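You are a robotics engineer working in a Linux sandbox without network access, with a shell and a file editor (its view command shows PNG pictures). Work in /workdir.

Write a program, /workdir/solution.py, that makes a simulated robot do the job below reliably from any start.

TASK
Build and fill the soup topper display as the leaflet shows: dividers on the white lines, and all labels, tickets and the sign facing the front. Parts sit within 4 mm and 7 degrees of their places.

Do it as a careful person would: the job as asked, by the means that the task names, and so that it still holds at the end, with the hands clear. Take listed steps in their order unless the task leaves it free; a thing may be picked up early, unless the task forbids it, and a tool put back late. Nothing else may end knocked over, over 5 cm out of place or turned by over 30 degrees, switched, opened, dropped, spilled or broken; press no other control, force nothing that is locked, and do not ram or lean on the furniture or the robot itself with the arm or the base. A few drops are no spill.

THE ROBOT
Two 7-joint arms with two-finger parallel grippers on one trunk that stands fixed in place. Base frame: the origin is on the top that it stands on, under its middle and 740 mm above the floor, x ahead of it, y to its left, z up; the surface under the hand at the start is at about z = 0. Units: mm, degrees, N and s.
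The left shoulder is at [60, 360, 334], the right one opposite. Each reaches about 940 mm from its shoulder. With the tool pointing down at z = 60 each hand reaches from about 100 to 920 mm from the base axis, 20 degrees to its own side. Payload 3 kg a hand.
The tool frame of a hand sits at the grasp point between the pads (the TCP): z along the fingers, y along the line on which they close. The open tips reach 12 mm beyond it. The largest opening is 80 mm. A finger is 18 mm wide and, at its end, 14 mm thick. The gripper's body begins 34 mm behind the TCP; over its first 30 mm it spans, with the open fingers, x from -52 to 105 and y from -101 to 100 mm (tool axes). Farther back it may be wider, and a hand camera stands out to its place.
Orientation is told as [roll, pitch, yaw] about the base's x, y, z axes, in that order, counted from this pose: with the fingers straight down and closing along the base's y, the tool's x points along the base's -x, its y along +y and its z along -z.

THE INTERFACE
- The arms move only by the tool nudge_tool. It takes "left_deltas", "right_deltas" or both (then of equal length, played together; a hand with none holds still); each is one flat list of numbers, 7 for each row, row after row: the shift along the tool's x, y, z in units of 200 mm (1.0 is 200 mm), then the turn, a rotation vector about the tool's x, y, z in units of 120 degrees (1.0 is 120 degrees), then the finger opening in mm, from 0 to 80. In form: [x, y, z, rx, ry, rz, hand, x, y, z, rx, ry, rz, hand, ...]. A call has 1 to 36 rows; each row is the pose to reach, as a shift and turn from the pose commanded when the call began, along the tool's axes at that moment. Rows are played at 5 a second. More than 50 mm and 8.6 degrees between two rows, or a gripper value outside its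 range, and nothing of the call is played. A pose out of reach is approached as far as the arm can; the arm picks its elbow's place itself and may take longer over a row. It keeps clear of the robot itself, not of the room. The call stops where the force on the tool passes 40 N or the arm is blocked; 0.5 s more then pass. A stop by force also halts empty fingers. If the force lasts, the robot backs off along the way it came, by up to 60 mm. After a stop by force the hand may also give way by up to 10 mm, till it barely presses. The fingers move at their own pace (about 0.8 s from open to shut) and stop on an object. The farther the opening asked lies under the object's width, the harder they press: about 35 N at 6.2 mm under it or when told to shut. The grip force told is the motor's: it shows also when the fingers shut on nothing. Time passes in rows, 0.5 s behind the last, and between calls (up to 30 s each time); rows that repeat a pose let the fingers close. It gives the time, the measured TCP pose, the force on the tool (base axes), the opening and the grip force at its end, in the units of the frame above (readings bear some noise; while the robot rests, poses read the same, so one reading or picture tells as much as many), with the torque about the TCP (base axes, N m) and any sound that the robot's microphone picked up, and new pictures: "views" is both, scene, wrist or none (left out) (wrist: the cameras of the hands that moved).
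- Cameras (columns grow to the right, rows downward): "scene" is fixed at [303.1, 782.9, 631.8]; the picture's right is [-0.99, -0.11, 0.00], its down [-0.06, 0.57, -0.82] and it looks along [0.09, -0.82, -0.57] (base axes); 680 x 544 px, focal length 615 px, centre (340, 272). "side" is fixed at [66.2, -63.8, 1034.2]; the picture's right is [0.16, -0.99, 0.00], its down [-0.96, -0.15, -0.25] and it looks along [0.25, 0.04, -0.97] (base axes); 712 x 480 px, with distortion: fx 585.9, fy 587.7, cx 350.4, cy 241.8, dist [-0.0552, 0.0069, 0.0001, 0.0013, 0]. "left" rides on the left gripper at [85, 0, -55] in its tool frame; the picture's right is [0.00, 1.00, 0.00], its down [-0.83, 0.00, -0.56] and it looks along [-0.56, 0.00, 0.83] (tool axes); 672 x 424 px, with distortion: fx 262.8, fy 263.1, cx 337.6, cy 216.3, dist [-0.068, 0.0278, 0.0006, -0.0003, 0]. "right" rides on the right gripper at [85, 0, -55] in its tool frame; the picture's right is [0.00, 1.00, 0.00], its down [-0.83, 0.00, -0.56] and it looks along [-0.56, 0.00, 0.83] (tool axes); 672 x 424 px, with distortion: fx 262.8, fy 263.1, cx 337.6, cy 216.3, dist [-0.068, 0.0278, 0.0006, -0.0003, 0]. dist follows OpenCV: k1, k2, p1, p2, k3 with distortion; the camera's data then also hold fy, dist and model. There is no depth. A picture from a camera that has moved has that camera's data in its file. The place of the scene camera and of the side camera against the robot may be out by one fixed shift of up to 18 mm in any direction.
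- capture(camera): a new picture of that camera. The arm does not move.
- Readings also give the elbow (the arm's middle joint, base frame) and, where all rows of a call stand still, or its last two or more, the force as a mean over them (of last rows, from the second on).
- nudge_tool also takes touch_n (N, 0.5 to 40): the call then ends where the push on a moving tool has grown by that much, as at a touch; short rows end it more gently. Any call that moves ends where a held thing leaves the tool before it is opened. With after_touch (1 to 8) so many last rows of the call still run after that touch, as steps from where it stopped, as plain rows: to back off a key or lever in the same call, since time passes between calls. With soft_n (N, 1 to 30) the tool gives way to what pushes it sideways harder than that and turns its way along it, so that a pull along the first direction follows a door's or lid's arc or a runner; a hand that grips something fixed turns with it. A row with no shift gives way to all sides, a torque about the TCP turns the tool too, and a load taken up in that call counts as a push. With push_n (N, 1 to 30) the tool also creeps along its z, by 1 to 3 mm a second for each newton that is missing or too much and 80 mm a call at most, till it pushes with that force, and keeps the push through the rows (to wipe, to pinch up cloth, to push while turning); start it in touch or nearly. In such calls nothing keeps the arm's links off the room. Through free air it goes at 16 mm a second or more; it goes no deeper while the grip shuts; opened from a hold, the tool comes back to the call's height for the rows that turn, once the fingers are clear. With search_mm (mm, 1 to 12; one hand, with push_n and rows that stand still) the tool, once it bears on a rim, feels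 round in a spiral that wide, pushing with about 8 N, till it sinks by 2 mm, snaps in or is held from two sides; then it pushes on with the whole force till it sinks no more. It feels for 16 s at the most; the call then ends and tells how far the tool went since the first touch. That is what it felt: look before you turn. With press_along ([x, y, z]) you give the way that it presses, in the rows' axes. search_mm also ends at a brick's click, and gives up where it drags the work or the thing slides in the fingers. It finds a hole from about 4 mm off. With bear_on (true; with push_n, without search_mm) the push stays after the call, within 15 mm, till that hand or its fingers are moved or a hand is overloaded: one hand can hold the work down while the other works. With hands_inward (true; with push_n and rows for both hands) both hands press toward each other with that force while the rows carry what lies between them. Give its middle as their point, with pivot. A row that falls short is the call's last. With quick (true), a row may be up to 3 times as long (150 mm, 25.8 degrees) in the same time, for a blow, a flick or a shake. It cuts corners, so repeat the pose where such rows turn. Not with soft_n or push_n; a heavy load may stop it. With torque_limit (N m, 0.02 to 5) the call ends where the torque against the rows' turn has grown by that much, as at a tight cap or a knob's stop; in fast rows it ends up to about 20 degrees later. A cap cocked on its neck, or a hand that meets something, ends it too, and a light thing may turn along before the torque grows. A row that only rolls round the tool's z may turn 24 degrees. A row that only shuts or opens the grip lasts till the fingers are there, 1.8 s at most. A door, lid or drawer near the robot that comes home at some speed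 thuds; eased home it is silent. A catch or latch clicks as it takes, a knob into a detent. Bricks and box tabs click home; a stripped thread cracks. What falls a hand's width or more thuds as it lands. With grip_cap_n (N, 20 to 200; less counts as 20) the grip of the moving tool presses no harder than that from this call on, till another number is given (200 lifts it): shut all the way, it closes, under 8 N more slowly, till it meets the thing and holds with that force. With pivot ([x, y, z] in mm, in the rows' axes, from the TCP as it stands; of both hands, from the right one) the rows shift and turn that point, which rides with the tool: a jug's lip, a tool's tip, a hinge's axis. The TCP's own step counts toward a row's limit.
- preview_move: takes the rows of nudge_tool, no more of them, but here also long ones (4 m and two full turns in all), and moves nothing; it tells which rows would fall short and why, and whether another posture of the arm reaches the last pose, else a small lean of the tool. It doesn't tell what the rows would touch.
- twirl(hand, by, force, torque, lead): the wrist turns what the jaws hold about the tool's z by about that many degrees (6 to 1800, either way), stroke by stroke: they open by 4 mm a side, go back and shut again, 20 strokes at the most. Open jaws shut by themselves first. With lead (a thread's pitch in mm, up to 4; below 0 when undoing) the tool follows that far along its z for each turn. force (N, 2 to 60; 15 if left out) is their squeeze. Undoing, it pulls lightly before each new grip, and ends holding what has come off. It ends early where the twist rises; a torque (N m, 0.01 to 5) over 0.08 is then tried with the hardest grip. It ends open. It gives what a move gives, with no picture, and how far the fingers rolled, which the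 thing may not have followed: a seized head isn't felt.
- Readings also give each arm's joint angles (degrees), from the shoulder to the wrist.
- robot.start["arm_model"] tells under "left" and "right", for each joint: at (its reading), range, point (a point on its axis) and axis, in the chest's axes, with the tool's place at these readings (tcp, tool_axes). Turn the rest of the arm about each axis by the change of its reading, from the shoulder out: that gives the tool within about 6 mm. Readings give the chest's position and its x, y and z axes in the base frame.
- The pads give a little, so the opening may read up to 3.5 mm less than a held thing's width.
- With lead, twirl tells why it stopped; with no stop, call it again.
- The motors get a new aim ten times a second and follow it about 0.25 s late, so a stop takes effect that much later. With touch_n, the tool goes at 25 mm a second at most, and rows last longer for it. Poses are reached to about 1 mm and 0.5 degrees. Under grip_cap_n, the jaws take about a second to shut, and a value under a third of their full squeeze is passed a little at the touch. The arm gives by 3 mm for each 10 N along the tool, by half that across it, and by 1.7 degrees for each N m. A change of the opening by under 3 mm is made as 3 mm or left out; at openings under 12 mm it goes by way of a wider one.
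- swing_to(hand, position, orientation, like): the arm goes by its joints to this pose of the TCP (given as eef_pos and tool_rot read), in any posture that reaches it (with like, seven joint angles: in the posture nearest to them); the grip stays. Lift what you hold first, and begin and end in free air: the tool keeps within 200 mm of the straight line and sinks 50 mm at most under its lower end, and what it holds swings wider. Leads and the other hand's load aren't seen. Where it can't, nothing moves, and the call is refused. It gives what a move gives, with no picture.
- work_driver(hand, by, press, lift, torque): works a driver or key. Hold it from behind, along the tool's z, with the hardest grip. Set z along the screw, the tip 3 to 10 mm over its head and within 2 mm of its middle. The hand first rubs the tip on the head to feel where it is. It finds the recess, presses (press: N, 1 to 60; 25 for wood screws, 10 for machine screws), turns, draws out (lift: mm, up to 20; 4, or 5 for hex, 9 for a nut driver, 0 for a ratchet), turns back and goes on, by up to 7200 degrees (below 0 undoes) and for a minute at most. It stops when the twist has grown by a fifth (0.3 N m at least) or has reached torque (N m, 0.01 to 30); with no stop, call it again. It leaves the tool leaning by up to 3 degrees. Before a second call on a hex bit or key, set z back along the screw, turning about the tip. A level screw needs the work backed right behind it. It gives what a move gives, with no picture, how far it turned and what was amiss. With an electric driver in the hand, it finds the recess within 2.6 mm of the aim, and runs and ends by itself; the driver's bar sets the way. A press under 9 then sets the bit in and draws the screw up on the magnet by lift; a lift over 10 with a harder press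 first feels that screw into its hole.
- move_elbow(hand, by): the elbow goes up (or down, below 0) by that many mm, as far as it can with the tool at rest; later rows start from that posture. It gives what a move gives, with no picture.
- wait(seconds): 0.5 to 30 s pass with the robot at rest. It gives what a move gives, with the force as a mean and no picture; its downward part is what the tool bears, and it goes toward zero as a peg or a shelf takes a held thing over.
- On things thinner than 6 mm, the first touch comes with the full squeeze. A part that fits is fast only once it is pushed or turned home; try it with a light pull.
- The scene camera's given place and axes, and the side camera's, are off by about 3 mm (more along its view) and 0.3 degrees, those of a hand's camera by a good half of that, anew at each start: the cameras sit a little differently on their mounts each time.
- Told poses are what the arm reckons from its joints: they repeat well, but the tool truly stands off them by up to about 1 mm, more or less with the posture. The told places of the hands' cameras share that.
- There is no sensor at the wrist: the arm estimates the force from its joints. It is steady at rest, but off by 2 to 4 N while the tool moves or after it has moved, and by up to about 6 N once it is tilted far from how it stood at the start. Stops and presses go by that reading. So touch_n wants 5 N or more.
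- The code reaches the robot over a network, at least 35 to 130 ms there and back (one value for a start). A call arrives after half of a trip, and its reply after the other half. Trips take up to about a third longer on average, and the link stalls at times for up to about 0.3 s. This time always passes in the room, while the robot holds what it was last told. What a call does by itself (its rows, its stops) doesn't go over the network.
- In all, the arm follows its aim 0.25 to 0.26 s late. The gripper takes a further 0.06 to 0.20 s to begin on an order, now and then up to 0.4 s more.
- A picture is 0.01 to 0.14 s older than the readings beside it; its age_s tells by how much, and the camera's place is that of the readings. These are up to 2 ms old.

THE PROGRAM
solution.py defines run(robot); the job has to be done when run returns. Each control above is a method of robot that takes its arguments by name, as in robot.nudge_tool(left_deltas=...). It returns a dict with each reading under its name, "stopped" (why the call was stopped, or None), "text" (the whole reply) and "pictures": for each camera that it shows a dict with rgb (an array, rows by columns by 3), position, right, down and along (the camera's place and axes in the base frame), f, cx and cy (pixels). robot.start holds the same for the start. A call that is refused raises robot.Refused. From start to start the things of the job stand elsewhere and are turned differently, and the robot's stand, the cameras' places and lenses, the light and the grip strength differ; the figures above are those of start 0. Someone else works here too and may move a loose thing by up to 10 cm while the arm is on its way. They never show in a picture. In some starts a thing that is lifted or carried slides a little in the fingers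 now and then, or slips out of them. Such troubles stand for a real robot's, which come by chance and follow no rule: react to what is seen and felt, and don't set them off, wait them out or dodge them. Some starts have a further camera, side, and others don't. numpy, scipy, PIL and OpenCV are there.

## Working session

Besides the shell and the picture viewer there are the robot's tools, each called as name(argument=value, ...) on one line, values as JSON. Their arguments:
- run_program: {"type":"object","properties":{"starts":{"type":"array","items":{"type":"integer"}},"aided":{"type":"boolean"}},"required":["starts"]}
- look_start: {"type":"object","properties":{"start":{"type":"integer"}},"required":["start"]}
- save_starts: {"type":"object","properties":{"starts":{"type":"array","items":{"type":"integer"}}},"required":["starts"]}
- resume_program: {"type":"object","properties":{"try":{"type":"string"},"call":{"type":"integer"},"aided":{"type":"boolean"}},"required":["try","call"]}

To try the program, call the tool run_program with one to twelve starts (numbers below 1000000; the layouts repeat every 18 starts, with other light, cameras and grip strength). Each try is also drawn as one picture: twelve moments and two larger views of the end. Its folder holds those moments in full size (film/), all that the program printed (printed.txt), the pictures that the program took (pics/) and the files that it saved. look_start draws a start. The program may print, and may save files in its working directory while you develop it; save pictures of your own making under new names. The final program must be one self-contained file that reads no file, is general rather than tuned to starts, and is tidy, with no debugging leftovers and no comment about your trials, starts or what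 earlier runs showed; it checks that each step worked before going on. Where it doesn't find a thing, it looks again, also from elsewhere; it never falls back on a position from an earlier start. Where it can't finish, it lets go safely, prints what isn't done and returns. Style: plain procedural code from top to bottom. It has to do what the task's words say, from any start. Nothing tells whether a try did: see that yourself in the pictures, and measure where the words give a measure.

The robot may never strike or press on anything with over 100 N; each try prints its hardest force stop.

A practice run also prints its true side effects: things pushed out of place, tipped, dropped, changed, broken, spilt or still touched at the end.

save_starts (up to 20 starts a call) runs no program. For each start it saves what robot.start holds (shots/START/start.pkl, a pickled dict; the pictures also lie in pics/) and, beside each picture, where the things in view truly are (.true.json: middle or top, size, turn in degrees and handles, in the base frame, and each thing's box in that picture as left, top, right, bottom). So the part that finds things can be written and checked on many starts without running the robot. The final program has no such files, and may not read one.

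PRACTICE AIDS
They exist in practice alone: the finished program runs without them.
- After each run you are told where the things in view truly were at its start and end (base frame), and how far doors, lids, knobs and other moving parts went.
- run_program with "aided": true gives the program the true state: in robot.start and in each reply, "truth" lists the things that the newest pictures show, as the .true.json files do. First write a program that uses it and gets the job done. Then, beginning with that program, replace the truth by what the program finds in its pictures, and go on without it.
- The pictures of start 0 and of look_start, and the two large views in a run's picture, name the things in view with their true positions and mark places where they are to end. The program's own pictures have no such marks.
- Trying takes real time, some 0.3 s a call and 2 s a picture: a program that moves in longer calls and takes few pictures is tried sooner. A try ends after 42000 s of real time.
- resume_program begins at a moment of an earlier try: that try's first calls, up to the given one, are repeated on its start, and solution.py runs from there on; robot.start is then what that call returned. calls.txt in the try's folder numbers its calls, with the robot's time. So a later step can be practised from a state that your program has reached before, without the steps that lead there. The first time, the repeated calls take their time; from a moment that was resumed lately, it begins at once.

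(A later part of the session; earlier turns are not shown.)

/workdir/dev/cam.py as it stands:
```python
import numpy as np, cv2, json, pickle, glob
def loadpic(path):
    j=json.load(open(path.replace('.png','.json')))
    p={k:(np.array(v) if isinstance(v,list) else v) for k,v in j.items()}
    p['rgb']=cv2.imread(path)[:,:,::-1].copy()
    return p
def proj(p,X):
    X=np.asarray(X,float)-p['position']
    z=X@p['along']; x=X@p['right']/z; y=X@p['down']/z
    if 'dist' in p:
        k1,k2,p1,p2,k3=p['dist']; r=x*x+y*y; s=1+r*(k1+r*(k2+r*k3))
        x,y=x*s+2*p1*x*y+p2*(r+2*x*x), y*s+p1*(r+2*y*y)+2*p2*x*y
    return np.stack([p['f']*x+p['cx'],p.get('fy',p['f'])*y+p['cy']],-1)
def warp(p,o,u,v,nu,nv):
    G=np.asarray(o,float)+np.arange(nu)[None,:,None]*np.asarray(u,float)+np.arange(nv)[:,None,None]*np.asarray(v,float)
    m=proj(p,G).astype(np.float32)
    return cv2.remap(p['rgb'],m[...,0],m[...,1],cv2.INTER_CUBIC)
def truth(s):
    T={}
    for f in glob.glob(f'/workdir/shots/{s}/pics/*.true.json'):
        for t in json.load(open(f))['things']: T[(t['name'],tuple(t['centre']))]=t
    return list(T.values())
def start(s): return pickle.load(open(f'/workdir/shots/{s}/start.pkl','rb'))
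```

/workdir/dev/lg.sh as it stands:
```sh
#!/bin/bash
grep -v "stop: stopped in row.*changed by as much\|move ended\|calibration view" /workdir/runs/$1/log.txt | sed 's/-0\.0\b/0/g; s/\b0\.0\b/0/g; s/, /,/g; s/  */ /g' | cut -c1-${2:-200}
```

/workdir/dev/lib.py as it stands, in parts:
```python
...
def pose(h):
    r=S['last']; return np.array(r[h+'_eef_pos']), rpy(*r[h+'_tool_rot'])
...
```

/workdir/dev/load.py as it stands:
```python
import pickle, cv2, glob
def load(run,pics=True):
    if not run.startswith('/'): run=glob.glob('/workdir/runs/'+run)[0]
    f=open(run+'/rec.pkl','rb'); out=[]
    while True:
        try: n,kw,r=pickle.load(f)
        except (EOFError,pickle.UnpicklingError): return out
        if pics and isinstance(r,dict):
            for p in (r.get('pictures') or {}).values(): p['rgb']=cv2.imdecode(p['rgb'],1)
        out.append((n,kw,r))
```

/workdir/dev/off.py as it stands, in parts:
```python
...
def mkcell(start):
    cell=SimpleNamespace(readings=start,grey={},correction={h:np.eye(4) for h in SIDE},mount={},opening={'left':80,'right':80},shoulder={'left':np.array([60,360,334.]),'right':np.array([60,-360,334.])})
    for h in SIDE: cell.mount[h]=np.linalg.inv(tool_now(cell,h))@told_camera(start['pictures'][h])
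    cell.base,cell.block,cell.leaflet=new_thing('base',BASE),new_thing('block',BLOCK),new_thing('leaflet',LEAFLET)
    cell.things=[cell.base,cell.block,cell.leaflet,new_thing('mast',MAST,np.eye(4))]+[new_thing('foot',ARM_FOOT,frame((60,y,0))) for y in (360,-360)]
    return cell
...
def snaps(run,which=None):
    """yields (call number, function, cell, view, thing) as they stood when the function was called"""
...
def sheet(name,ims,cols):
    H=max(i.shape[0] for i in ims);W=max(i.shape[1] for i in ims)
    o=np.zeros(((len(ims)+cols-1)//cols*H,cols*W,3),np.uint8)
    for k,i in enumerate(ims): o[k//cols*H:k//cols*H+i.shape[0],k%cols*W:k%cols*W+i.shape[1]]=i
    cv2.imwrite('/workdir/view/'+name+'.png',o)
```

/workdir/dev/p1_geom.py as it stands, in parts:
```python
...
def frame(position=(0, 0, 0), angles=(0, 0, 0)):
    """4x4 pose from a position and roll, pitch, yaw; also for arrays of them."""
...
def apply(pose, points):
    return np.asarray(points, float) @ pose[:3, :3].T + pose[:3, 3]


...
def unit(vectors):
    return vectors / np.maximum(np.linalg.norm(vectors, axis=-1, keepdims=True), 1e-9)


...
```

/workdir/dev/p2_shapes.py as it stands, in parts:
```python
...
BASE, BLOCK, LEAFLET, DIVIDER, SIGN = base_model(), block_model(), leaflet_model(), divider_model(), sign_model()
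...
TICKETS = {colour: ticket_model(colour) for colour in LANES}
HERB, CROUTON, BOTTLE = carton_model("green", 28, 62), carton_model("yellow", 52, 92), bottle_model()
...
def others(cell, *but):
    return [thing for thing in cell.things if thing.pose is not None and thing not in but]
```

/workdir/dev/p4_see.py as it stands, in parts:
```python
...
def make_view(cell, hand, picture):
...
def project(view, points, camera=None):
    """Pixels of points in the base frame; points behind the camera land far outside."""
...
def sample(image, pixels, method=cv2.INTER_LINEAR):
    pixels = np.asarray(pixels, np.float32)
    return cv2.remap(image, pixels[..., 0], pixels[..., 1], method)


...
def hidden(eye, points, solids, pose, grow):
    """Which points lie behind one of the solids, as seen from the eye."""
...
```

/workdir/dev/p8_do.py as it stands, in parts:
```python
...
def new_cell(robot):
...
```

```bash
cd /workdir && ls runs | tail -20; ls runs/012_start7 runs/012_start7/film; cat dev/ikfit.py | head -70; python3 -c "
import pickle
s=pickle.load(open('shots/0/start.pkl','rb')); print(s.keys()); print(s['arm_model']['right'])"
```

```text
007_start4
007_start5
008_start0
008_start7
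009_start0
009_start12
009_start7
010_start0
010_start7
010_start9
011_start16
011_start8
012_start0
012_start12
012_start16
012_start7
012_start8
012_start9
013_start16
014_start7
runs/012_start7:
calls.txt
film
film.png
log.txt
pics
printed.txt
rec.pkl
solution.py

runs/012_start7/film:
00_0s.png
01_24s.png
02_56s.png
03_81s.png
04_105s.png
05_134s.png
06_185s.png
07_237s.png
08_293s.png
09_368s.png
10_480s.png
11_564s.png
import pickle,numpy as np,sys
from scipy.spatial.transform import Rotation as Rot
D=pickle.load(open('ik.pkl','rb'))
D=[d for d in D if np.abs(np.subtract(d['q1'],d['q0'])).max()>20 and not d['touch']]
seen=set(); U=[]
for d in D:
    k=tuple(np.int32(np.r_[d['q0'],d['q1']]/6))
    if k not in seen: seen.add(k); U.append(d)
D=U[::3]
def rod(a,t):
    K=np.array([[0,-a[2],a[1]],[a[2],0,-a[0]],[-a[1],a[0],0]]); return np.eye(3)+np.sin(t)*K+(1-np.cos(t))*K@K
def fk(m,q):
    R=np.eye(3);t=np.zeros(3);ax=[];pt=[]
    for a,p,d in zip(m['A'],m['P'],np.radians(np.subtract(q,m['at']))):
        ax.append(R@a); pt.append(R@p+t); M=rod(a,d); t=t+R@(p-M@p); R=R@M
    return R@m['T'],R@m['tcp']+t,np.array(ax),np.array(pt)
for d in D:
    m=d['m']; m['A']=np.array(m['axis']); m['P']=np.array(m['point']); m['T']=np.array(m['tool_axes']).T
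def sim(d,f):
    m=d['m']; q=np.array(d['q0'],float); R0,p0,_,_=fk(m,q); lo,hi=np.array(m['range']).T
    for row in d['rows']:
        Rg=R0@Rot.from_rotvec(row[3:6]*120,degrees=True).as_matrix(); pg=p0+R0@row[:3]*200
        for it in range(2):
            R,p,ax,pt=fk(m,q); e=np.r_[(pg-p)/1000,Rot.from_matrix(Rg@R.T).as_rotvec()]
            J=np.c_[np.cross(ax,(p-pt)/1000),ax].T; P=np.linalg.pinv(J); dq=P@e
            if it==0 and np.linalg.norm(dq)>.01: dq=dq+(np.eye(7)-P@J)@f(np.radians(q),ax,pt,m,np.linalg.norm(dq),d)
            q=np.clip(q+np.degrees(dq),lo,hi)
    return np.linalg.norm(fk(m,q)[3][3]-fk(m,d['q1'])[3][3])
def rep(n,f):
    E=np.array([sim(d,f) for d in D]); print(n,np.round(np.percentile(E,[50,75,90,100])),flush=True)
print(len(D))
rep('minnorm',lambda *a:np.zeros(7))
for k in (.03,.1,.3):
    rep('at %g'%k,lambda q,ax,pt,m,s,d:k*(np.radians(m['at'])-q))
    rep('mid %g'%k,lambda q,ax,pt,m,s,d:k*(np.radians(np.mean(m['range'],1))-q))
    rep('q0 %g'%k,lambda q,ax,pt,m,s,d:k*(np.radians(d['q0'])-q))
    rep('home %g'%k,lambda q,ax,pt,m,s,d:k*(np.radians([0,0,0,120,0,60,0])-q))
dict_keys(['stopped', 'text', 'time_s', 'left_eef_pos', 'left_tool_rot', 'left_ft_force', 'left_ft_torque', 'left_grip_width', 'left_grasp_force', 'left_joint angles', 'left_elbow', 'right_eef_pos', 'right_tool_rot', 'right_ft_force', 'right_ft_torque', 'right_grip_width', 'right_grasp_force', 'right_joint angles', 'right_elbow', 'chest position', 'chest axes', 'pictures', 'arm_model'])
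{'at': [3.71, -2.05, 2.76, 120.23, 0.12, 61.81, 6.41], 'range': [[-164.0, 164.0], [-99.0, 99.0], [-164.0, 164.0], [6.0, 174.0], [-164.0, 164.0], [-33.0, 179.0], [-209.0, 119.0]], 'point': [[60.0, -360.0, 0.0], [60.0, -360.0, 0.0], [48.7, -360.7, 315.8], [130.6, -351.4, 318.8], [505.7, -309.1, 210.2], [505.7, -309.1, 210.2], [593.1, -299.2, 103.2]], 'axis': [[0.0, 0.0, 1.0], [-0.0647, 0.9979, 0.0], [-0.0357, -0.0023, 0.9994], [-0.1127, 0.9936, -0.0017], [0.8759, 0.0985, -0.4723], [-0.1117, 0.9937, 0.0001], [0.0001, 0.0002, -1.0]], 'slides': [False, False, False, False, False, False, False], 'tcp': [593.2, -299.2, 3.2], 'tool_axes': [[-1.0, 0.0, -0.0001], [0.0, 1.0, 0.0002], [0.0001, 0.0002, -1.0]]}
```

View /workdir/start0/pics/000_scene.png

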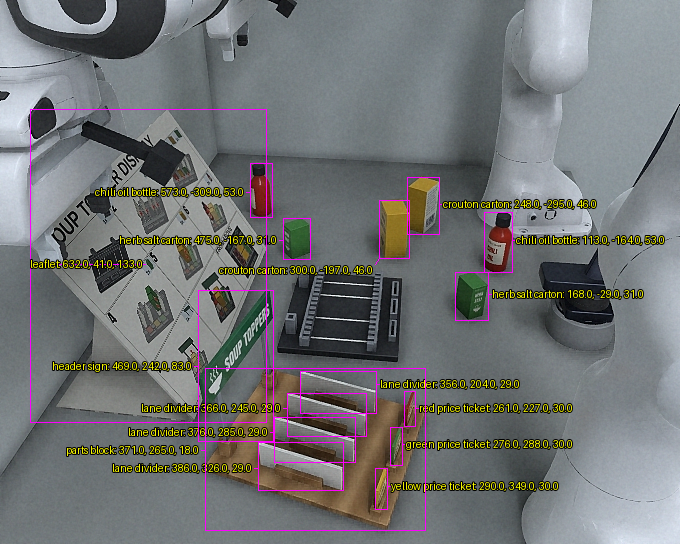

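View /workdir/runs/012_start7/film.png

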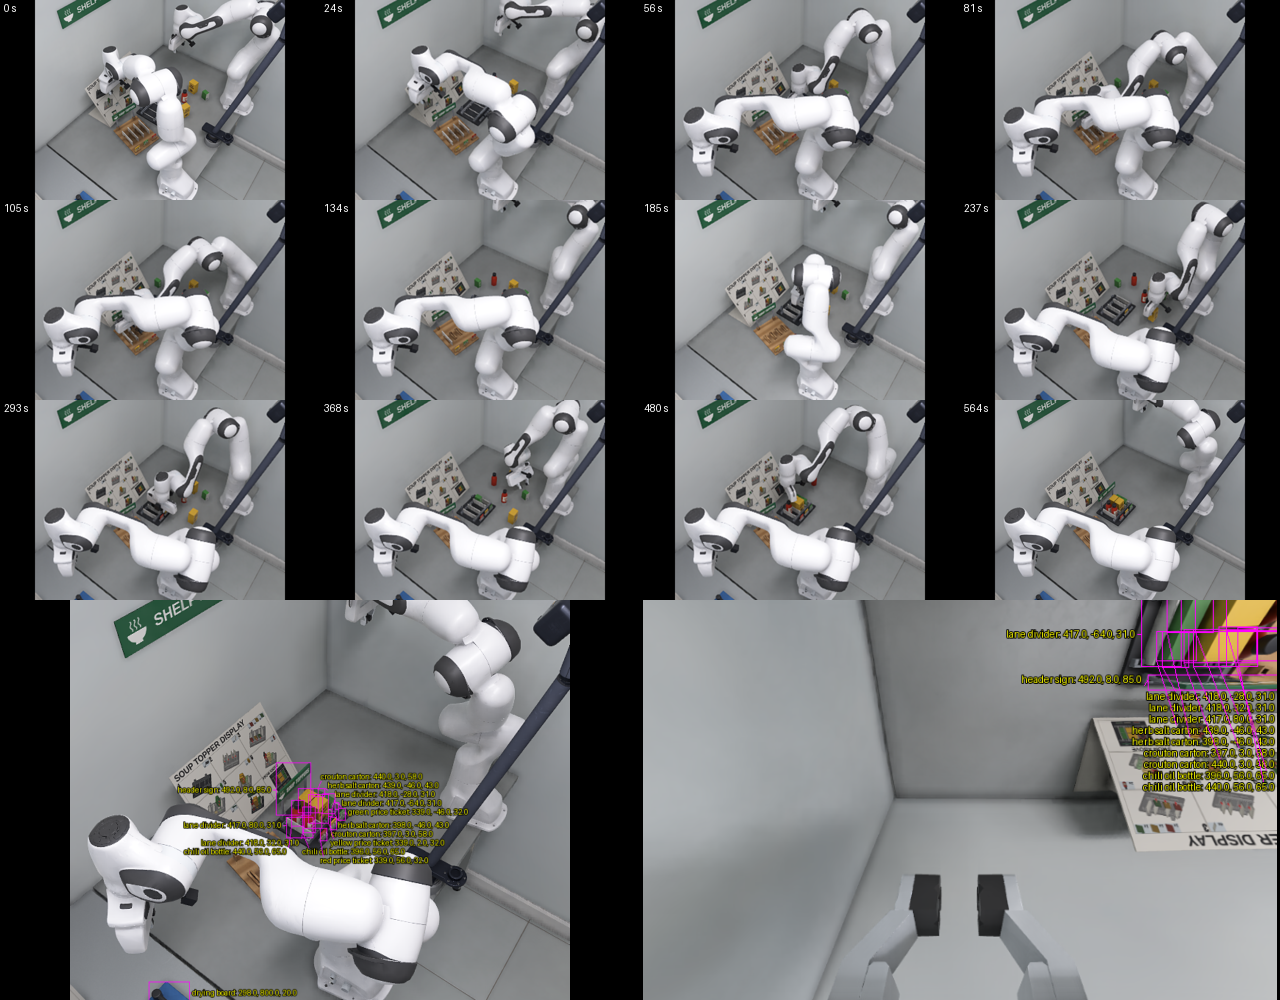

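```bash
cd /workdir && grep -h "SLIP" runs/*/log.txt | cut -c1-160; for r in 012_start0 012_start8 012_start16 012_start12 012_start9; do echo == $r; grep -n "stop: .*left" runs/$r/log.txt | cut -c1-200; done; dev/lg.sh 012_start7 170 | sed -n 1,70p
```

```text
[54] SLIP divider [367.8, 176.8, 69.7] from [366.3, 245.2, 10.0]
[291] SLIP sign [455.3, 254.3, 55.7] from [455.3, 254.2, 10.0]
== 012_start0
43:[54]    stop: stopped in row 5 (right hand): the held thing left the tool; the commanded pose is now the measured one
== 012_start8
== 012_start16
== 012_start12
83:[106]    stop: stopped in row 19 (left hand): the force on the tool changed by as much as was asked; the commanded pose now lies on the row's line, as far along as t
238:[291]    stop: stopped in row 6 (right hand): the held thing left the tool; the commanded pose is now the measured one
== 012_start9
59:[83]    stop: stopped in row 19 (left hand): the force on the tool changed by as much as was asked; the commanded pose now lies on the row's line, as far along as t
73:[98]    stop: stopped in row 18 (left hand): the force on the tool changed by as much as was asked; the commanded pose now lies on the row's line, as far along as t
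151:[186]    stop: stopped in row 18 (left hand): the force on the tool changed by as much as was asked; the commanded pose now lies on the row's line, as far along as t
[13] found base [419.3,11.0,0.8] -0.1
[13] found leaflet [668.7,90.1,-2.8] 1.6
[13] found block [400.6,240.9,3.1] -13.0
[13] tickets [[0,0.41,0],[0,0.12,0.57],[0.64,0,0]]
[13] found herb carton [542.2,-174.9,0] 176.0 match 0.9 2564
[13] found herb carton [211.8,-274.0,0] 165.0 match 0.9 2441
[13] found crouton carton [313.9,-280.9,0] -98.0 match 0.9 4888
[13] found crouton carton [246.5,-65.3,0] -18.0 match 0.9 3689
[13] found chili bottle [311.7,-162.9,0] -22.0 match 0.9 2073
[13] found chili bottle [461.6,-258.9,0] 149.0 match 0.8 1541
[13] STEP divider [0,72.0] 23.8
[13] try divider right [386.4,179.5,41.0,0,0,-13.0] [419.4,83.0,43.0,0,0,-0.1] cost 4.8 room 3.6
[27] calibrated right [1.5,-0.62,-0.67,0.05,0.2,-0.18] [418.0,8.1,0] [0,-0.1,0,0,0.1,0.2,0,-0.1,-0.1,0,0.1,-0.2,0.1,0.1,-0.1,0,-0.1,0.2]
[30] block [399.8,239.4,0] -13.0 support 0.99 swell -0.14
[30] divider [386.3,177.7,9.9] -13.0 support 1.0 ERR [0.3,-0.2,-0.1] 0 tilt 0.2/0
[33] gripped 4.0 37.6 [-1.5,-2.3,2.0]
[37] base [418.0,7.8,-0.3] -0.1 support 0.82 swell -0.14
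[37] held divider 0.87 0.98 [0,-0.3,0,-0.1,0,0] [0,-0.3,-0.2,-0.1,-0.5,0] ERR [0.7,-0.3,-0.6] 0.4 tilt 0.3/0 ERR [0.8,-0.3,-0.4] 0.4 tilt 0.4/0
[37] off aim [-0.2,-0.5,0.8,0.4,0.3,0.4]
[39] lowered: short 0.3 lateral [0,0.3] [-1.3,0,2.8] 4.0
[42] base [418.0,7.8,-0.4] -0.1 support 0.90 swell -0.12
[42] divider [418.8,80.0,11.4] -0.1 support 1.0 ERR [1.8,0,-0.6] -0.1 tilt 0.1/0
[42] misfit divider 0.7 0.1
[42] STEP divider [0,24.0] 78.4
[42] try divider right [395.1,219.0,41.0,0,0,-13.0] [418.1,31.8,42.6,0,0.1,-0.1] cost 0 room 8.1
[45] block [399.9,239.8,0] -13.0 support 0.97 swell -0.23
[45] divider [395.7,219.2,10.2] -12.9 support 1.0 ERR [0.6,0.2,0.2] 0.1 tilt 0.2/0
[48] gripped 4.0 38.3 [-1.4,-0.9,1.3]
[52] base [418.2,7.5,0] -0.1 support 0.87 swell -0.16
[52] held divider 0.84 0.86 [0.4,-0.4,0,-0.2,0,0.2] [0.1,-0.4,0.2,-0.3,-0.3,0.1] ERR [0.5,-0.2,0.8] 0.1 tilt 0.5/1 ERR [0.8,-0.1,0.5] 0.1 tilt 0.4/1
[52] off aim [-0.6,-0.2,-0.6,0.3,-0.4,0.2]
[54] lowered: short 0.2 lateral [0.2,0.1] [0.8,0.4,3.0] 4.0
[57] base [418.0,7.8,0] -0.1 support 0.94 swell -0.16
[57] divider [419.1,32.0,11.9] -0.2 support 1.0 ERR [1.2,0,-0.1] -0.2 tilt 0.1/0
[57] misfit divider 1.1 0.2
[57] STEP divider [0,-36.0] 101.9
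[57] try divider right [404.7,260.3,41.0,0,0,-13.0] [418.0,-28.2,43.0,0,0,-0.1] cost 6.9 room 8.1
[60] block [400.2,240.3,0] -13.0 support 1.00 swell -0.43
[60] divider [405.6,260.6,9.9] -13.0 support 1.0 ERR [1.6,-0.5,-0.1] 0 tilt 0.2/0
[63] gripped 4.0 37.8 [-0.9,1.7,0.3]
[68] base [418.0,7.5,0.2] -0.1 support 0.93 swell -0.14
[68] held divider 0.87 0.96 [0.3,-0.3,0,-0.1,0,0.3] [0.4,-0.3,-0.4,-0.2,-0.4,0.3] ERR [0.3,-1.0,-0.3] 0.4 tilt 0.2/0 ERR [0.2,-1.0,0.1] 0.4 tilt 0.6/0
[68] off aim [-0.8,0.4,0.5,0.1,0.7,-0.6]
[70] base [418.2,7.9,0.3] -0.1 support 0.95 swell -0.14
[70] held divider 0.95 0.95 [0,0,0,0,0,0] [-0.1,0,0.1,0,0,0] ERR [0.3,0,0.4] -0.2 tilt 0.3/1 ERR [0.4,0,0.3] -0.2 tilt 0.3/1
[70] off aim [0,0.4,-0.1,0.1,0,-0.1]
[72] lowered: short 0.5 lateral [1.0,-0.4] [-1.0,-0.5,1.7] 4.0
[75] base [418.0,8.0,0] -0.1 support 0.98 swell -0.16
[75] divider [419.4,-28.0,11.7] 0.3 support 1.0 ERR [1.5,0,-0.3] 0.3 tilt 0.1/0
[75] misfit divider 1.4 0.4
[75] STEP divider [0,-72.0] 129.5
[75] try divider left [414.4,301.6,41.0,0,0,-13.0] [418.0,-64.1,42.9,0.1,0.1,-0.1] cost 15.1 room 6.6
[89] calibrated left [1.28,0.81,-1.34,-0.12,-0.11,-0.2] [417.7,8.5,0] [0.2,0.1,0.1,0,0,-0.1,0.1,-0.1,-0.1,-0.3,0.2,-0.1,0.2,-0.1,0,-0.2,-0.1,0]
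[92] block [399.7,241.0,0] -13.0 support 0.99 swell -0.16
[92] divider [414.8,302.4,9.9] -12.9 support 1.0 ERR [0.8,0.2,-0.1] 0.1 tilt 0.4/0
[95] gripped 4.0 38.2 [-0.4,1.1,0.6]
[100] base [417.8,8.5,0.1] 0.1 support 0.90 swell -0.10
[100] held divider 0.84 0.94 [0.9,0,0,0,0,-0.2] [1.0,0,-0.3,0,-0.4,-0.1] ERR [-0.1,0.3,0.3] 0.2 tilt 0.3/0 ERR [-0.1,0.3,0.6] 0.2 tilt 0.2/0
[100] off aim [-2.1,0,0.6,-0.3,0.2,0.1]
[102] base [418.0,8.4,0.2] 0.1 support 0.90 swell -0.10
[102] held divider 0.92 0.91 [0,0,0,0,0,0] [-0.1,0,0.2,-0.1,0,0] ERR [0.7,0.2,0.7] 0.2 tilt 0.3/1 ERR [0.8,0.2,0.6] 0.2 tilt 0.4/1
[102] off aim [0.5,0,-0.6,0.1,-0.1,0.1]
[104] lowered: short 0.4 lateral [-0.7,-0.3] [-0.8,2.9,1.1] 4.0
[107] base [417.5,8.3,0.2] 0 support 0.92 swell -0.06
[107] divider [418.0,-63.9,11.7] 0.3 support 1.0 ERR [1.1,0,-0.3] 0.3 tilt 0.2/0
[107] misfit divider 0.6 0.3
[107] STEP yellow ticket [-79.0,-6.0] 188.7
[107] try yellow ticket right [318.4,324.4,45.0,0,0,77.0] [338.6,2.2,47.3,0.1,0,90.0] cost 39.5 room 3.9
[112] block [400.0,240.2,0] -13.1 support 0.97 swell -0.26
[112] yellow ticket [318.8,324.0,10.0] -12.8 support 0.9 ERR [0.8,-0.1,0] 0.2 tilt 0.2/0
```

```bash
cd /workdir/dev && cat > t14.py <<'EOF'
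# rectified faces of each kind, best view in given runs
from off import *
best={}
for run in sys.argv[1:]:
  for n,fn,cell,view,thing in snaps(run,'locate'):
    for t in others(cell):
        if not t.kind.grips or t.hand: continue
        sx,sy,sz=t.kind.size; z0=102 if t.kind is SIGN else 0
        F={'front':((-sx/2,sy/2,sz),(0,-sy,0),(0,0,z0-sz)),'back':((sx/2,-sy/2,sz),(0,sy,0),(0,0,z0-sz)),'left':((sx/2,sy/2,sz),(-sx,0,0),(0,0,-sz)),'top':((sx/2,sy/2,sz),(0,-sy,0),(-sx,0,0))}
        for f,(o,u,v) in F.items():
            u,v=np.array(u,float),np.array(v,float); a,b=np.linalg.norm(u),np.linalg.norm(v)
            if min(a,b)<10 or (t.kind is BOTTLE and f=='top'): continue
            nrm=t.pose[:3,:3]@unit(np.cross(v,u)); c=apply(t.pose,o+u/2+v/2); r=view.camera[:3,3]-c; q=(nrm@unit(r))**1.5/np.linalg.norm(r) if nrm@r>0 else 0
            if q<=best.get((t.name,f),(0,))[0]: continue
            k=150/max(a,b)*(2 if t.kind is SIGN else 1)
            P=apply(t.pose,o+np.linspace(-.08,1.08,int(b*k))[:,None,None]*v+np.linspace(-.08,1.08,int(a*k))[None,:,None]*u); px=project(view,P)
            if px.min()<0 or px[...,0].max()>671 or px[...,1].max()>400: continue
            S=P[::12,::12].reshape(-1,3); hid=hidden(view.camera[:3,3],S,view.fingers,view.tool,0)
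            for ot in others(cell,t): hid|=hidden(view.camera[:3,3],S,ot.kind.solids,ot.pose,0)
            q*=(1-hid.mean())**4
            if q>best.get((t.name,f),(0,))[0]: best[t.name,f]=(q,np.clip(sample(view.rgb*view.gain,px,cv2.INTER_CUBIC)[...,::-1]*125,0,255).astype(np.uint8).copy())
ims=[]
for k in sorted(best):
    im=best[k][1]; 
    if im.shape[1]>160: im=cv2.resize(im,None,fx=160/im.shape[1],fy=1)
    im=cv2.copyMakeBorder(im,14,0,0,160-im.shape[1],cv2.BORDER_CONSTANT); cv2.putText(im,k[0][:10]+' '+k[1],(0,11),0,.42,(255,255,255)); ims.append(im)
sheet('a',ims,7)
EOF
rm -f ../view/a.png; python3 t14.py 012_start7 012_start9 012_start12
```

```text
(no output)
```

View /workdir/view/a.png

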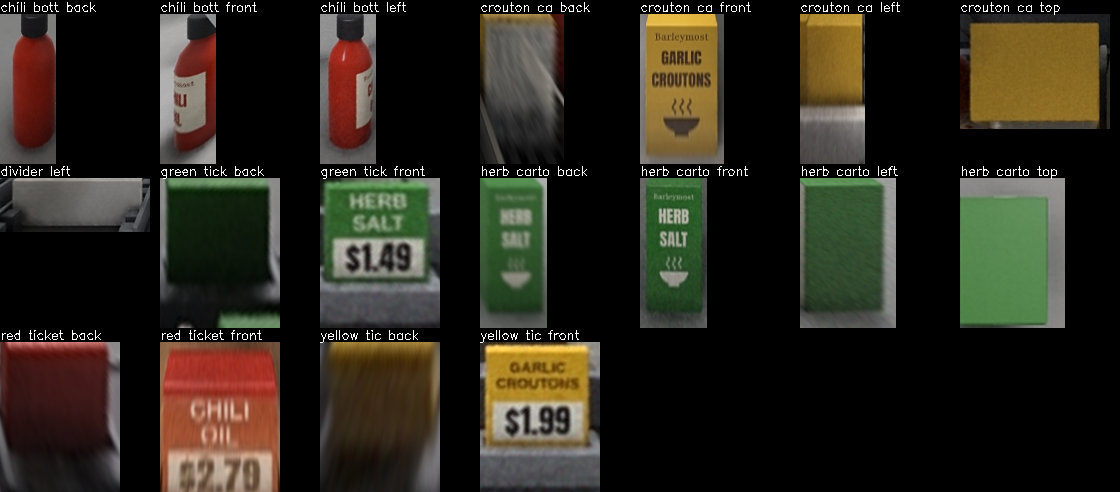

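```bash
cd /workdir && grep -h "herb carton \[.*support\|crouton carton \[.*support\|chili bottle \[.*support" runs/012_*/log.txt runs/011_*/log.txt | sed 's/.*\] *\(herb\|crouton\|chili\)[a-z ]*\[\([^]]*\)\].*ERR \(.*\) tilt.*/\1 \3/' | awk '{printf "%s:%s ", $1, $NF} END {print ""}'; grep -h "found herb" runs/012_start{7,9,12}/log.txt; cd dev; python3 -c "
from cam import truth
for k in (7,9,12): print([(t['centre'][:2],t['yaw']+90) for t in truth(k) if 'herb' in t['name']])"; cat e1.py | head -40; cat calls.py t6.py
```

```text
herb:-0.2 herb:-0.1 herb:0.5 herb:0.1 crouton:0.2 crouton:0.1 crouton:0.1 crouton:0.1 chili:-2.2 chili:-6.9 chili:2.5 chili:-1.4 chili:1.8 chili:2.8 crouton:0.1 crouton:-0.1 herb:0.2 herb:0.2 herb:-0.5 herb:-0.2 crouton:0.2 crouton:-0.2 herb:0.3 herb:0.3 herb:0.3 crouton:-0.3 crouton:-0.0 herb:0.3 herb:-0.2 crouton:-0.3 crouton:0.1 crouton:-0.3 crouton:-0.1 chili:-2.0 chili:4.0 chili:1.1 chili:2.5 chili:-2.2 chili:-1.8 chili:-2.8 crouton:-0.0 crouton:0.1 herb:0.3 herb:0.0 herb:0.5 herb:-0.2 crouton:0.4 crouton:-0.1 crouton:-0.1 crouton:-0.0 crouton:-0.1 crouton:-0.1 crouton:-0.4 crouton:0.0 chili:0.8 chili:1.9 chili:-10.6 chili:-11.0 crouton:0.2 crouton:-0.2 herb:0.2 herb:0.3 herb:-0.3 herb:0.5 herb:0.0 herb:-0.1 crouton:-0.2 crouton:-0.1 crouton:-0.1 
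[13]   found herb carton [542.2, -174.9, -0.0] 176.0 match 0.9 2564
[13]   found herb carton [211.8, -274.0, 0.0] 165.0 match 0.9 2441
[13]   found herb carton [301.4, -162.8, 0.0] 15.0 match 1.0 2578
[13]   found herb carton [161.9, -26.9, -0.0] -56.0 match 0.9 1774
[13]   found herb carton [431.1, -137.4, 0.0] -56.0 match 0.9 2548
[13]   found herb carton [317.0, -162.9, 0.0] 105.0 match 0.9 2533
[([544.0, -177.0], -7.0), ([213.0, -276.0], 163.0)]
[([300.0, -163.0], 17.0), ([161.0, -27.0], -60.0)]
[([430.0, -139.0], -55.0), ([317.0, -165.0], 108.0)]
def tool_from(p,z,y):
    T=np.eye(4); z=np.array(z,float); y=np.array(y,float); T[:3,:3]=np.c_[np.cross(y,z),y,z]; T[:3,3]=p; return T
def run(robot):
    cell=new_cell(robot); s=.5**.5
    W=tool_from((430,0,330),(0,s,s),(0,s,-s))
    def st(h): log(h,*[np.int32(cell.readings[h+k]).tolist() for k in('_eef_pos','_tool_rot','_joint angles','_elbow')],cell.readings['time_s'])
    def prev(h,T,tag):
        t=robot.preview_move(**rows_for(cell,h,between([station_now(cell,h),station_of(cell,h,T@frame((0,0,-60))),station_of(cell,h,T)],400,60)))['text']
        log(tag,t[:210].replace('\n',' '))
    cell.opening={'left':16.,'right':38.}
    for sg in (1,-1):
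        A=W@tool_from((-40*sg,-10,19),(0,1,0),(0,0,-sg))
        log('A x axis',A[:3,0]); log(move(cell,'right',[station_of(cell,'right',A)])); st('right')
        for x in (45,35,20,0):
            for p in (0,25):
                prev('left',W@frame((x*sg,0,31),(0,p,0 if sg>0 else 180))@frame(angles=(0,0,180))@DOWN,'div %d x%d p%d'%(sg,x,p))
    # ticket-like: closing axis across the V plane, camera of A away from B
    A=W@tool_from((0,-10,10),(0,1,0),(-1,0,0)); A=A if (A[:3,0]@W[:3,2])<0 else A@frame(angles=(0,0,180))
    log(move(cell,'right',[station_of(cell,'right',A)])); st('right')
    for z in (35,45,55,70):
        for yw in (0,180): prev('left',W@frame((0,0,z),(0,0,yw))@DOWN,'tick z%d yaw%d'%(z,yw))
    log(move(cell,'right',[np.array([450,-340,420,0,0,0.])])); st('right')
    for stn in ([208,-260,300,0,40,81],[384,-17,300,0,40,-8],[398,55,280,0,40,-40]): move(cell,'right',[np.array(stn,float)]); st('right')
    cell.readings=robot.move_elbow(hand='right',by=60); st('right'); log(cell.readings['text'][-200:])
    move(cell,'right',[np.array([450,-300,420,0,0,0.])]); st('right')
    cell.readings=robot.move_elbow(hand='right',by=60); st('right')
    cell.readings=robot.swing_to(hand='right',position=[450,-300,420],orientation=[0,0,0],like=[10,-10,0,130,0,60,10]); st('right')
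import sys,numpy as np
from load import load
R=[r for r in load(sys.argv[1],False)[1:] if not r[0].startswith('snap') and isinstance(r[2],dict)]
a,b=int(sys.argv[2]),int(sys.argv[3]); w=sys.argv[4] if len(sys.argv)>4 else None
for i in range(a,b+1):
    n,kw,r=R[i-1]
    h='left' if 'left_deltas' in kw or kw.get('camera')=='left' else 'right'
    rows=len(kw.get(h+'_deltas',[]))//7
    print(i,n[:5],h,rows,{k:v for k,v in kw.items() if 'deltas' not in k and k!='camera'},*[r.get(k) for k in ('time_s',h+'_eef_pos',h+'_tool_rot',h+'_grip_width',h+'_grasp_force',h+'_ft_force')] if n!='capture' else '',(r.get('stopped') or '')[:70])
    if w and r.get('truth') and n=='capture': print('     ',[(t['centre'],t['yaw'],t['tilt']) for t in r['truth'] if w in t['name']])
from off import *
import off; off.VERB=True
ims=[]; first={}
def show(cell,v,t,z=3):
    im=cv2.resize(np.clip((v.rgb*v.gain)[...,::-1]*100,0,255).astype(np.uint8),None,fx=z,fy=z,interpolation=cv2.INTER_CUBIC)
    for th in [t]+([t.on] if t.on else []):
        e=outline(cell,v,th,th.pose)
        if not len(e): continue
        q,nrm,w=find_edges(v,e,th.pose,1.5,th.hand is not None); p=project(v,apply(th.pose,e[:,:3])); ok=(w>0)&(np.linalg.norm(q-p,axis=1)<1)
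        for a,o in zip(p,ok): cv2.circle(im,tuple(np.int32(((a+.5)*z-.5)*16)),22,(0,255,0) if o else (0,0,255),-1,cv2.LINE_AA,4)
    return im[::-1,::-1].copy()
for n,f,cell,v,t in snaps(sys.argv[1]):
    k=[o is t for o in cell.things].index(True)
    if f=='locate_load' and t.taken is None: t.taken=first.setdefault(k,t.in_tool)
    if str(n) in sys.argv[2:]:
        old=t.pose; on=t.on
        try: globals()[f](cell,v,t)
        except Setback as e: print(e); t.pose=old
        im=crop(show(cell,v,t),v,apply(t.pose,t.kind.cloud),3,120); cv2.putText(im,str(n),(5,25),0,0.8,(0,255,255),2); ims.append(im[:1000,:900])
sheet('a',ims,min(len(ims),max(1,1900//max(i.shape[1] for i in ims))))
```

```bash
cd /workdir/dev && cat > t14.py <<'EOF'
# rectified x faces of each kind, best views in given aided runs (true poses)
from off import *
NM={'herb':HERB,'crouton':CROUTON,'sign':SIGN,'red':TICKETS['red'],'green':TICKETS['green'],'yellow':TICKETS['yellow'],'divider':DIVIDER,'chili':BOTTLE}
best={}
for run in sys.argv[1:]:
  R=load(run); cell=new_cell(SimpleNamespace(start=R[0][2]))
  for nm,kw,r in R[1:]:
    if nm.startswith('snap'): cell.correction=kw['correction']; continue
    if not isinstance(r,dict): continue
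    if nm!='capture':
        if 'left_eef_pos' in r: cell.readings=r
        continue
    view=make_view(cell,kw['camera'],r['pictures'][kw['camera']]); TT=[]
    for t in r.get('truth') or []:
        w=[k for k in NM if k in t['name'].split()]
        if w and t['tilt']<2: TT.append((w[0],NM[w[0]],frame(t['centre'],(0,0,t['yaw']+90))@frame(-NM[w[0]].middle)))
    for w,kind,pose in TT:
        if kind in (DIVIDER,BOTTLE): continue
        sx,sy,sz=kind.size; z0=102 if kind is SIGN else 0
        for f,(o,u,v) in {'front':((-sx/2,sy/2,sz),(0,-sy,0),(0,0,z0-sz)),'back':((sx/2,-sy/2,sz),(0,sy,0),(0,0,z0-sz))}.items():
            u,v=np.array(u,float),np.array(v,float); a,b=np.linalg.norm(u),np.linalg.norm(v)
            nrm=pose[:3,:3]@unit(np.cross(v,u)); c=apply(pose,o+u/2+v/2); rr=view.camera[:3,3]-c; q=(nrm@unit(rr))**1.5/np.linalg.norm(rr) if nrm@rr>0 else 0
            if q<=best.get((w,f),(0,))[0]: continue
            k=4 if kind is not SIGN else 1.3
            P=apply(pose,o+np.linspace(0,1,int(b*k))[:,None,None]*v+np.linspace(0,1,int(a*k))[None,:,None]*u); px=project(view,P)
            if px.min()<0 or px[...,0].max()>671 or px[...,1].max()>400: continue
            S=P[::12,::12].reshape(-1,3); hid=hidden(view.camera[:3,3],S,view.fingers,view.tool,0)
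            for _,k2,p2 in TT:
                if p2 is not pose: hid|=hidden(view.camera[:3,3],S,k2.solids,p2,0)
            q*=(1-hid.mean())**8
            if q>best.get((w,f),(0,))[0]: best[w,f]=(q,np.clip(sample(view.rgb*view.gain,px,cv2.INTER_CUBIC)[...,::-1]*125,0,255).astype(np.uint8).copy())
ims=[]
for k in sorted(best):
    im=best[k][1]; im=cv2.copyMakeBorder(im,20,0,0,225-im.shape[1],cv2.BORDER_CONSTANT); cv2.putText(im,k[0]+' '+k[1],(0,11),0,.42,(255,255,255)); ims.append(im)
sheet('a',ims,6)
EOF
rm -f ../view/a.png; python3 t14.py 012_start7 012_start9 012_start12 012_start8 012_start16 012_start0
```

```text
(no output)
```

View /workdir/view/a.png

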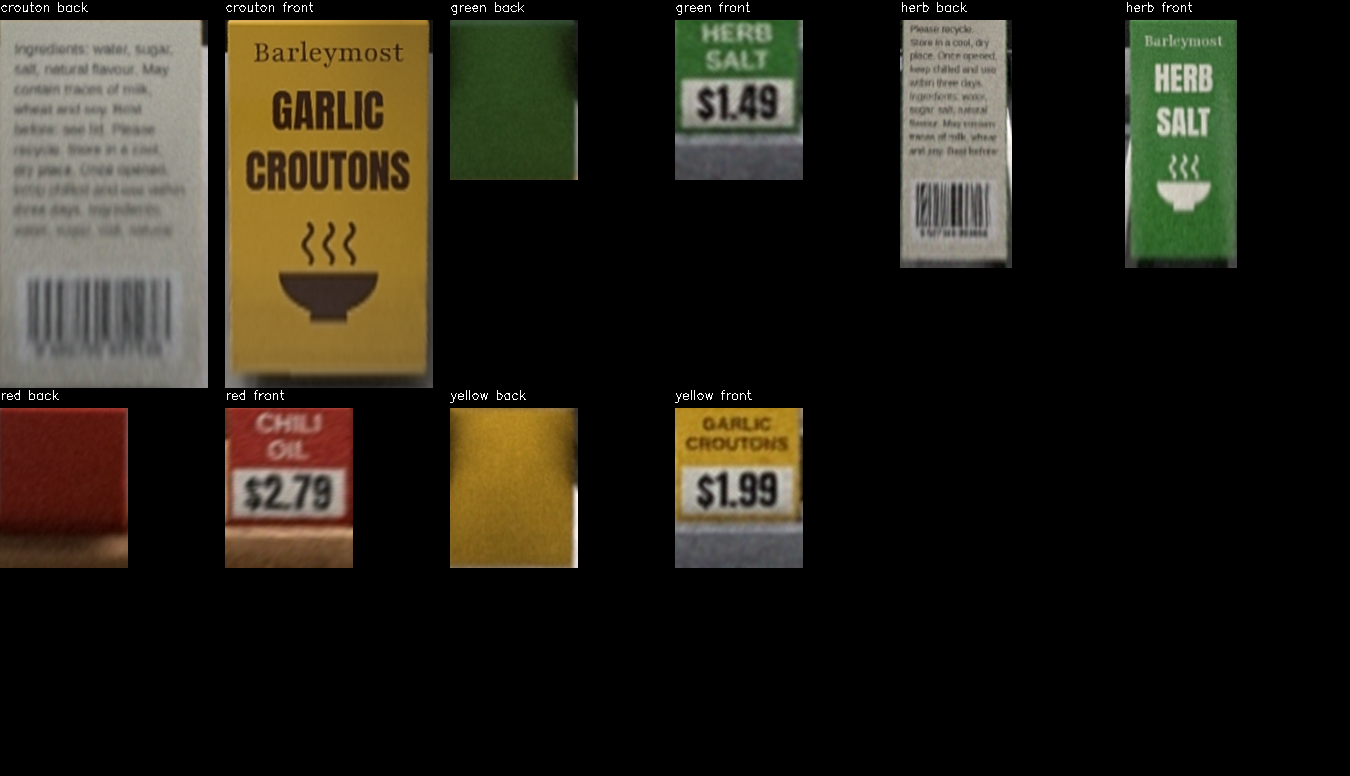

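```bash
cd /workdir && for r in 012_start12 012_start8 012_start16; do echo == $r; dev/lg.sh $r 400 | grep "held\|lowered" | awk '/held/{ if (!s) print; s=1} /lowered/{print $1,$2,$4; s=0}' | sed 's/ERR.*ERR/E/; s/ ticket//; s/ carton//' | cut -c1-150 | paste - - | cut -c1-175 | head -18; done
```

```text
== 012_start12
[43] held divider 0.64 0.81 [0.4,0.1,0,-0.2,0,0] [-0.2,0.1,0.3,-0.4,-0.4,0] E [1.1,0.1,-0.1] 0.1 tilt 0.4/0	[45] lowered: 0
[58] held divider 0.84 0.95 [0.3,0.2,0,0,0,0.2] [0.4,0.2,-0.2,-0.1,-0.4,0.2] E [0.6,0.4,0.2] 0.1 tilt 0.4/0	[60] lowered: 0.5
[74] held divider 0.80 0.85 [0.4,0.1,0,0,0,-0.1] [0.4,0.1,-0.2,0,-0.3,-0.1] E [0.8,0.3,0.2] 0.2 tilt 0.5/0	[76] lowered: -0.1
[104] held divider 0.82 0.82 [0.5,0,0,0,0,-0.2] [0.5,0,0,0.1,-0.2,-0.2] E [1.2,0.3,0] 0.4 tilt 0.3/0	[106] lowered: 0.2
[121] held yellow 0.87 0.87 [-0.7,0.1,0,0,0,0] [-1.0,0.1,0.7,0.1,-1.0,0] E [0.5,1.9,0] 0.1 tilt 1.0/1	[123] lowered: -0.2
[136] held green 0.87 0.91 [-0.8,0.3,0,0.1,0,0] [-1.6,0.4,0.3,0.2,1.3,0] E [0.5,1.5,0] -0.1 tilt 1.2/0	[138] lowered: -0.1
[151] held red 0.79 0.79 [-1.1,0.2,0,0.2,0,0] [-0.3,0.3,-0.3,0.4,-1.3,0] E [0.7,1.2,0.3] 0.2 tilt 1.5/0	[155] lowered: -0.1
[169] held herb 0.68 0.73 [-0.6,0.3,0,0,0,0] [-1.0,0.3,-0.7,0.1,2.1,-0.1] E [1.2,0.6,0.5] 0.3 tilt 2.2/0	[171] lowered: -0.1
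[184] held herb 0.71 0.77 [-0.7,0.1,0,0,0,0.1] [0,0,-1.2,-0.1,1.9,0.1] E [0.7,0.3,1.1] -0.5 tilt 2.3/0	[188] lowered: 1.1
[201] held crouton 0.61 0.73 [-0.9,0.4,0,-0.1,0,0] [-1.3,0.3,0,-0.2,1.2,0] E [1.1,0.5,0] 0 tilt 1.0/0	[205] lowered: -0.3
[223] held crouton 0.47 0.62 [-0.3,0.2,0,0,0,0] [-1.3,0.3,0.5,0.2,0.9,-0.1] E [1.8,0.8,-0.7] 0.3 tilt 0.6/0	[228] lowered: -0.8
[242] held chili bottle 0.54 0.56 [0.6,0.6,0,-0.2,0,-1.3] [0.5,0.4,0.1,-0.3,-0.1,-1.3] E [0.4,0.2,0.4] -1.4 tilt 0.5/0	[246] lowered: -0.2
[259] held chili bottle 0.57 0.59 [-0.4,0.4,0,-0.2,0,4.5] [-0.6,0.3,0.1,-0.2,0,-1.5] E [-0.1,0.3,0.1] 4.3 tilt 0.3/0	[263] lowered: -0.1
[277] held chili bottle 0.69 0.72 [-0.3,0.1,0,0,0,1.1] [-1.6,0.1,0.8,0,0.6,2.0] E [1.2,-0.9,-1.0] -0.2 tilt 0.8/0	[281] lowered: 0
[291] stop: stopped in row 6 (right hand): the held thing left the tool; the commanded pose is now the measured one	
== 012_start8
[39] held divider 0.71 0.73 [-0.3,-0.6,0,0,0,0] [0.1,-0.6,-1.1,0,-1.0,0] E [1.6,-1.1,1.1] -0.2 tilt 1.2/0	[41] lowered: 0.3
[54] held divider 0.72 0.76 [1.2,0,0,0.2,0,0] [1.6,-0.1,-0.9,0.3,-0.2,0] E [1.4,-0.7,1.0] -0.1 tilt 0.1/0	[56] lowered: -0.6
[70] held divider 0.79 0.85 [0.6,-0.2,0,0.1,0,0] [1.1,-0.2,-1.0,0.2,-0.2,0] E [0.3,-1.8,1.2] -0.2 tilt 0.5/0	[72] lowered: 0.9
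[106] held divider 0.82 0.84 [0.8,-0.2,0,0.1,0,0.2] [1.4,-0.3,-1.4,0.3,-0.5,0.2] E [0.2,-0.3,1.7] 0.3 tilt 0.4/0	[108] lowered: -0.3
[127] held yellow 0.79 0.82 [-1.9,-0.4,0,-0.1,0,0] [-2.0,-0.4,0.1,-0.2,-0.5,0] E [-0.8,-1.2,-0.3] 0.1 tilt 0.5/0	[131] lowered: 10.2
[133] held yellow 0.77 0.78 [-2.0,-0.3,0,0,0,0] [-2.6,-0.2,0.4,0.1,-0.3,0] E [-1.8,-1.2,-1.3] -0.3 tilt 0.4/0	[135] lowered: 9.9
[137] held yellow 0.77 0.80 [-2.1,-0.3,0,0,0,0] [-2.6,-0.3,0.5,0.1,-0.5,0] E [-1.7,-1.3,-0.4] 0 tilt 0.4/0	[139] lowered: 10.1
[141] held yellow 0.78 0.79 [-2.1,-0.3,0,0,0,0] [-2.3,-0.3,0.3,0.1,-0.7,0] E [-1.6,-1.1,-0.4] 0 tilt 0.6/1	[145] lowered: 9.8
[147] held yellow 0.76 0.77 [-2.1,-0.3,0,0,0,0] [-2.1,-0.3,0,0.1,-0.4,-0.1] E [-0.4,-0.6,-0.2] -0.4 tilt 0.3/1	[149] lowered: 10.6
[151] held yellow 0.80 0.80 [-2.1,-0.4,0,0,0,0] [-3.3,-0.3,0.8,0.1,0.1,0] E [-1.6,-1.6,-1.4] 0.1 tilt 0.4/1	[153] lowered: -0.3
[173] held crouton 0.76 0.83 [-1.0,-0.5,0,0,0,0.1] [-1.5,-0.3,0.2,0,-0.6,0.1] E [-1.5,-1.0,-0.7] 0.2 tilt 0.3/0	[177] lowered: -0.1
[207] held green 0.73 0.74 [-1.4,-0.5,0,0,0,0] [-2.0,-0.5,0.4,0.1,0,0] E [-1.6,-1.0,-0.8] -0.2 tilt 0.2/0	[211] lowered: 9.8
[213] held green 0.75 0.78 [-1.4,-0.4,0,0,0,0] [-1.6,-0.3,0.3,0.3,-0.6,0] E [-0.9,-0.8,-1.3] -0.2 tilt 0.2/1	[215] lowered: 10.3
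[217] held green 0.74 0.76 [-1.3,-0.5,0,0.1,0,0] [-2.6,-0.3,1.0,0.3,0,-0.1] E [-1.8,-1.0,-1.1] -0.6 tilt 0.5/1	[219] lowered: 10.2
[221] held green 0.74 0.71 [-1.2,-0.5,0,0.1,0,-0.1] [-2.0,-0.3,0.5,0.5,0.5,-0.1] E [-0.7,-1.4,-1.1] -0.7 tilt 0.9/0	[225] lowered: 9.6
[227] held green 0.73 0.71 [-1.4,-0.4,0,0.1,0,0] [-2.0,-0.3,0.5,0.3,-0.1,0] E [-1.9,-0.7,-1.3] -0.7 tilt 0.2/0	[229] lowered: 10.3
[231] held green 0.76 0.73 [-1.5,-0.4,0,0.1,0,-0.1] [-2.8,-0.2,0.9,0.4,0.3,0] E [-1.5,-0.4,-1.8] -0.2 tilt 0.2/1	[233] lowered: 9.1
[235] held green 0.79 0.79 [-1.5,-0.4,0,0,0,0] [-2.0,-0.3,0.5,0.2,-0.5,0] E [-1.7,-0.8,-1.2] -0.8 tilt 0.7/1	[237] lowered: 10.6
== 012_start16
[37] held divider 0.96 0.96 [-0.6,-0.1,0,0,0,0.2] [-0.7,-0.1,0,-0.1,-0.1,0.2] E [1.3,-0.4,0.1] -0.2 tilt 0.2/0	[39] lowered: 0.1
[52] held divider 0.84 0.81 [-0.3,-0.1,0,-0.1,0,-0.1] [0,-0.2,-0.8,-0.1,-0.5,-0.1] E [0.7,-0.2,1.2] 0.1 tilt 0.4/0	[54] lowered: -0.3
[67] held divider 0.88 0.91 [-0.9,-0.3,0,-0.2,0,0.3] [-0.8,-0.3,-0.3,-0.3,-0.2,0.3] E [1.0,0.3,0.6] -0.4 tilt 0.3/0	[69] lowered: -0.3
[96] held divider 0.87 0.98 [-1.0,-0.3,0,-0.1,0,-0.3] [-1.3,-0.3,0.4,-0.1,-0.5,-0.3] E [0.5,-0.2,0.4] 0.1 tilt 0.6/0	[98] lowered: 0.6
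[114] held yellow 0.73 0.92 [-0.1,-0.6,0,-0.4,0,-0.1] [-1.9,-0.6,2.6,-0.6,-0.7,0] E [0.5,2.3,0.1] -0.1 tilt 0.8/1	[118] lowered: -0.4
[131] held crouton 0.62 0.74 [-1.3,-0.4,0,0.1,0,0] [-1.5,-0.3,-0.6,0.1,1.7,0] E [1.6,-0.3,1.3] -0.4 tilt 1.9/0	[135] lowered: 1.1
[148] held green 0.92 0.92 [-1.2,-0.1,0,-0.1,0,0] [-2.0,-0.1,0.6,-0.1,0.2,0] E [-0.2,3.0,-0.1] 0 tilt 0.5/0	[154] lowered: 7.5
[156] held green 0.83 0.90 [0,0,0,0.1,0,0] [2.5,0,-0.8,0.1,-3.6,0] E [0,-0.4,1.5] 0 tilt 3.3/10	[160] lowered: 8.1
[162] held green 0.87 0.87 [0.2,0.1,0,0,0,-0.1] [0.1,0.1,0.2,-0.1,-0.3,0] E [0.2,-1.3,0.9] 0.1 tilt 0.4/14	[164] lowered: 13.3
[166] held green 0.88 0.88 [0.1,0,0,-0.1,0,0] [0.3,0,-0.2,-0.1,0,0] E [0.7,-0.8,1.9] 0.1 tilt 0.5/13	[170] lowered: 8.1
[172] held green 0.88 0.88 [0.3,0.1,0,0,0,0] [-0.2,0,0,-0.1,1.2,0] E [0.7,-0.6,1.0] 0.1 tilt 1.4/13	[176] lowered: 13.8
[178] held green 0.83 0.88 [0.1,0,0,-0.1,0,0] [-1.1,0.1,0.6,0,1.1,0] E [0.5,0,0.9] 0.1 tilt 1.3/13	[180] lowered: 6.6
[182] held green 0.85 0.86 [0.1,-0.1,0,0,0,0] [-2.0,-0.1,0.4,0.1,4.2,0] E [0.1,-0.5,1.1] 0.1 tilt 4.6/13	[186] lowered: 13.3
[188] held green 0.85 0.88 [-0.1,0,0,0,0,0] [-1.0,0,0,-0.1,2.4,0] E [-0.1,-0.1,1.1] 0 tilt 2.5/13	[192] lowered: 8.0
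[194] held green 0.83 0.88 [-0.1,0,0,-0.1,0,0] [3.6,-0.1,-1.5,-0.1,-4.8,0] E [0.8,-3.5,3.4] 0 tilt 4.3/14	[198] lowered: 13.7
[200] held green 0.86 0.91 [0.3,0.1,0,0,0,0] [-3.5,0.1,1.4,0,5.8,0] E [0.1,0.7,0] 0 tilt 5.8/13	[204] lowered: 5.3
[217] held red 0.86 0.92 [-1.1,-0.2,0,0,0,0] [-1.7,-0.2,0.2,0,1.1,0] E [0.4,1.8,-0.2] -0.2 tilt 1.6/1	[219] lowered: 9.6
[221] held red 0.81 0.87 [-1.0,-0.2,0,-0.1,0,0] [-1.6,-0.2,0.2,-0.2,0.9,0] E [-0.1,2.5,-0.4] 0.2 tilt 0.9/0	[223] lowered: 0.1
```

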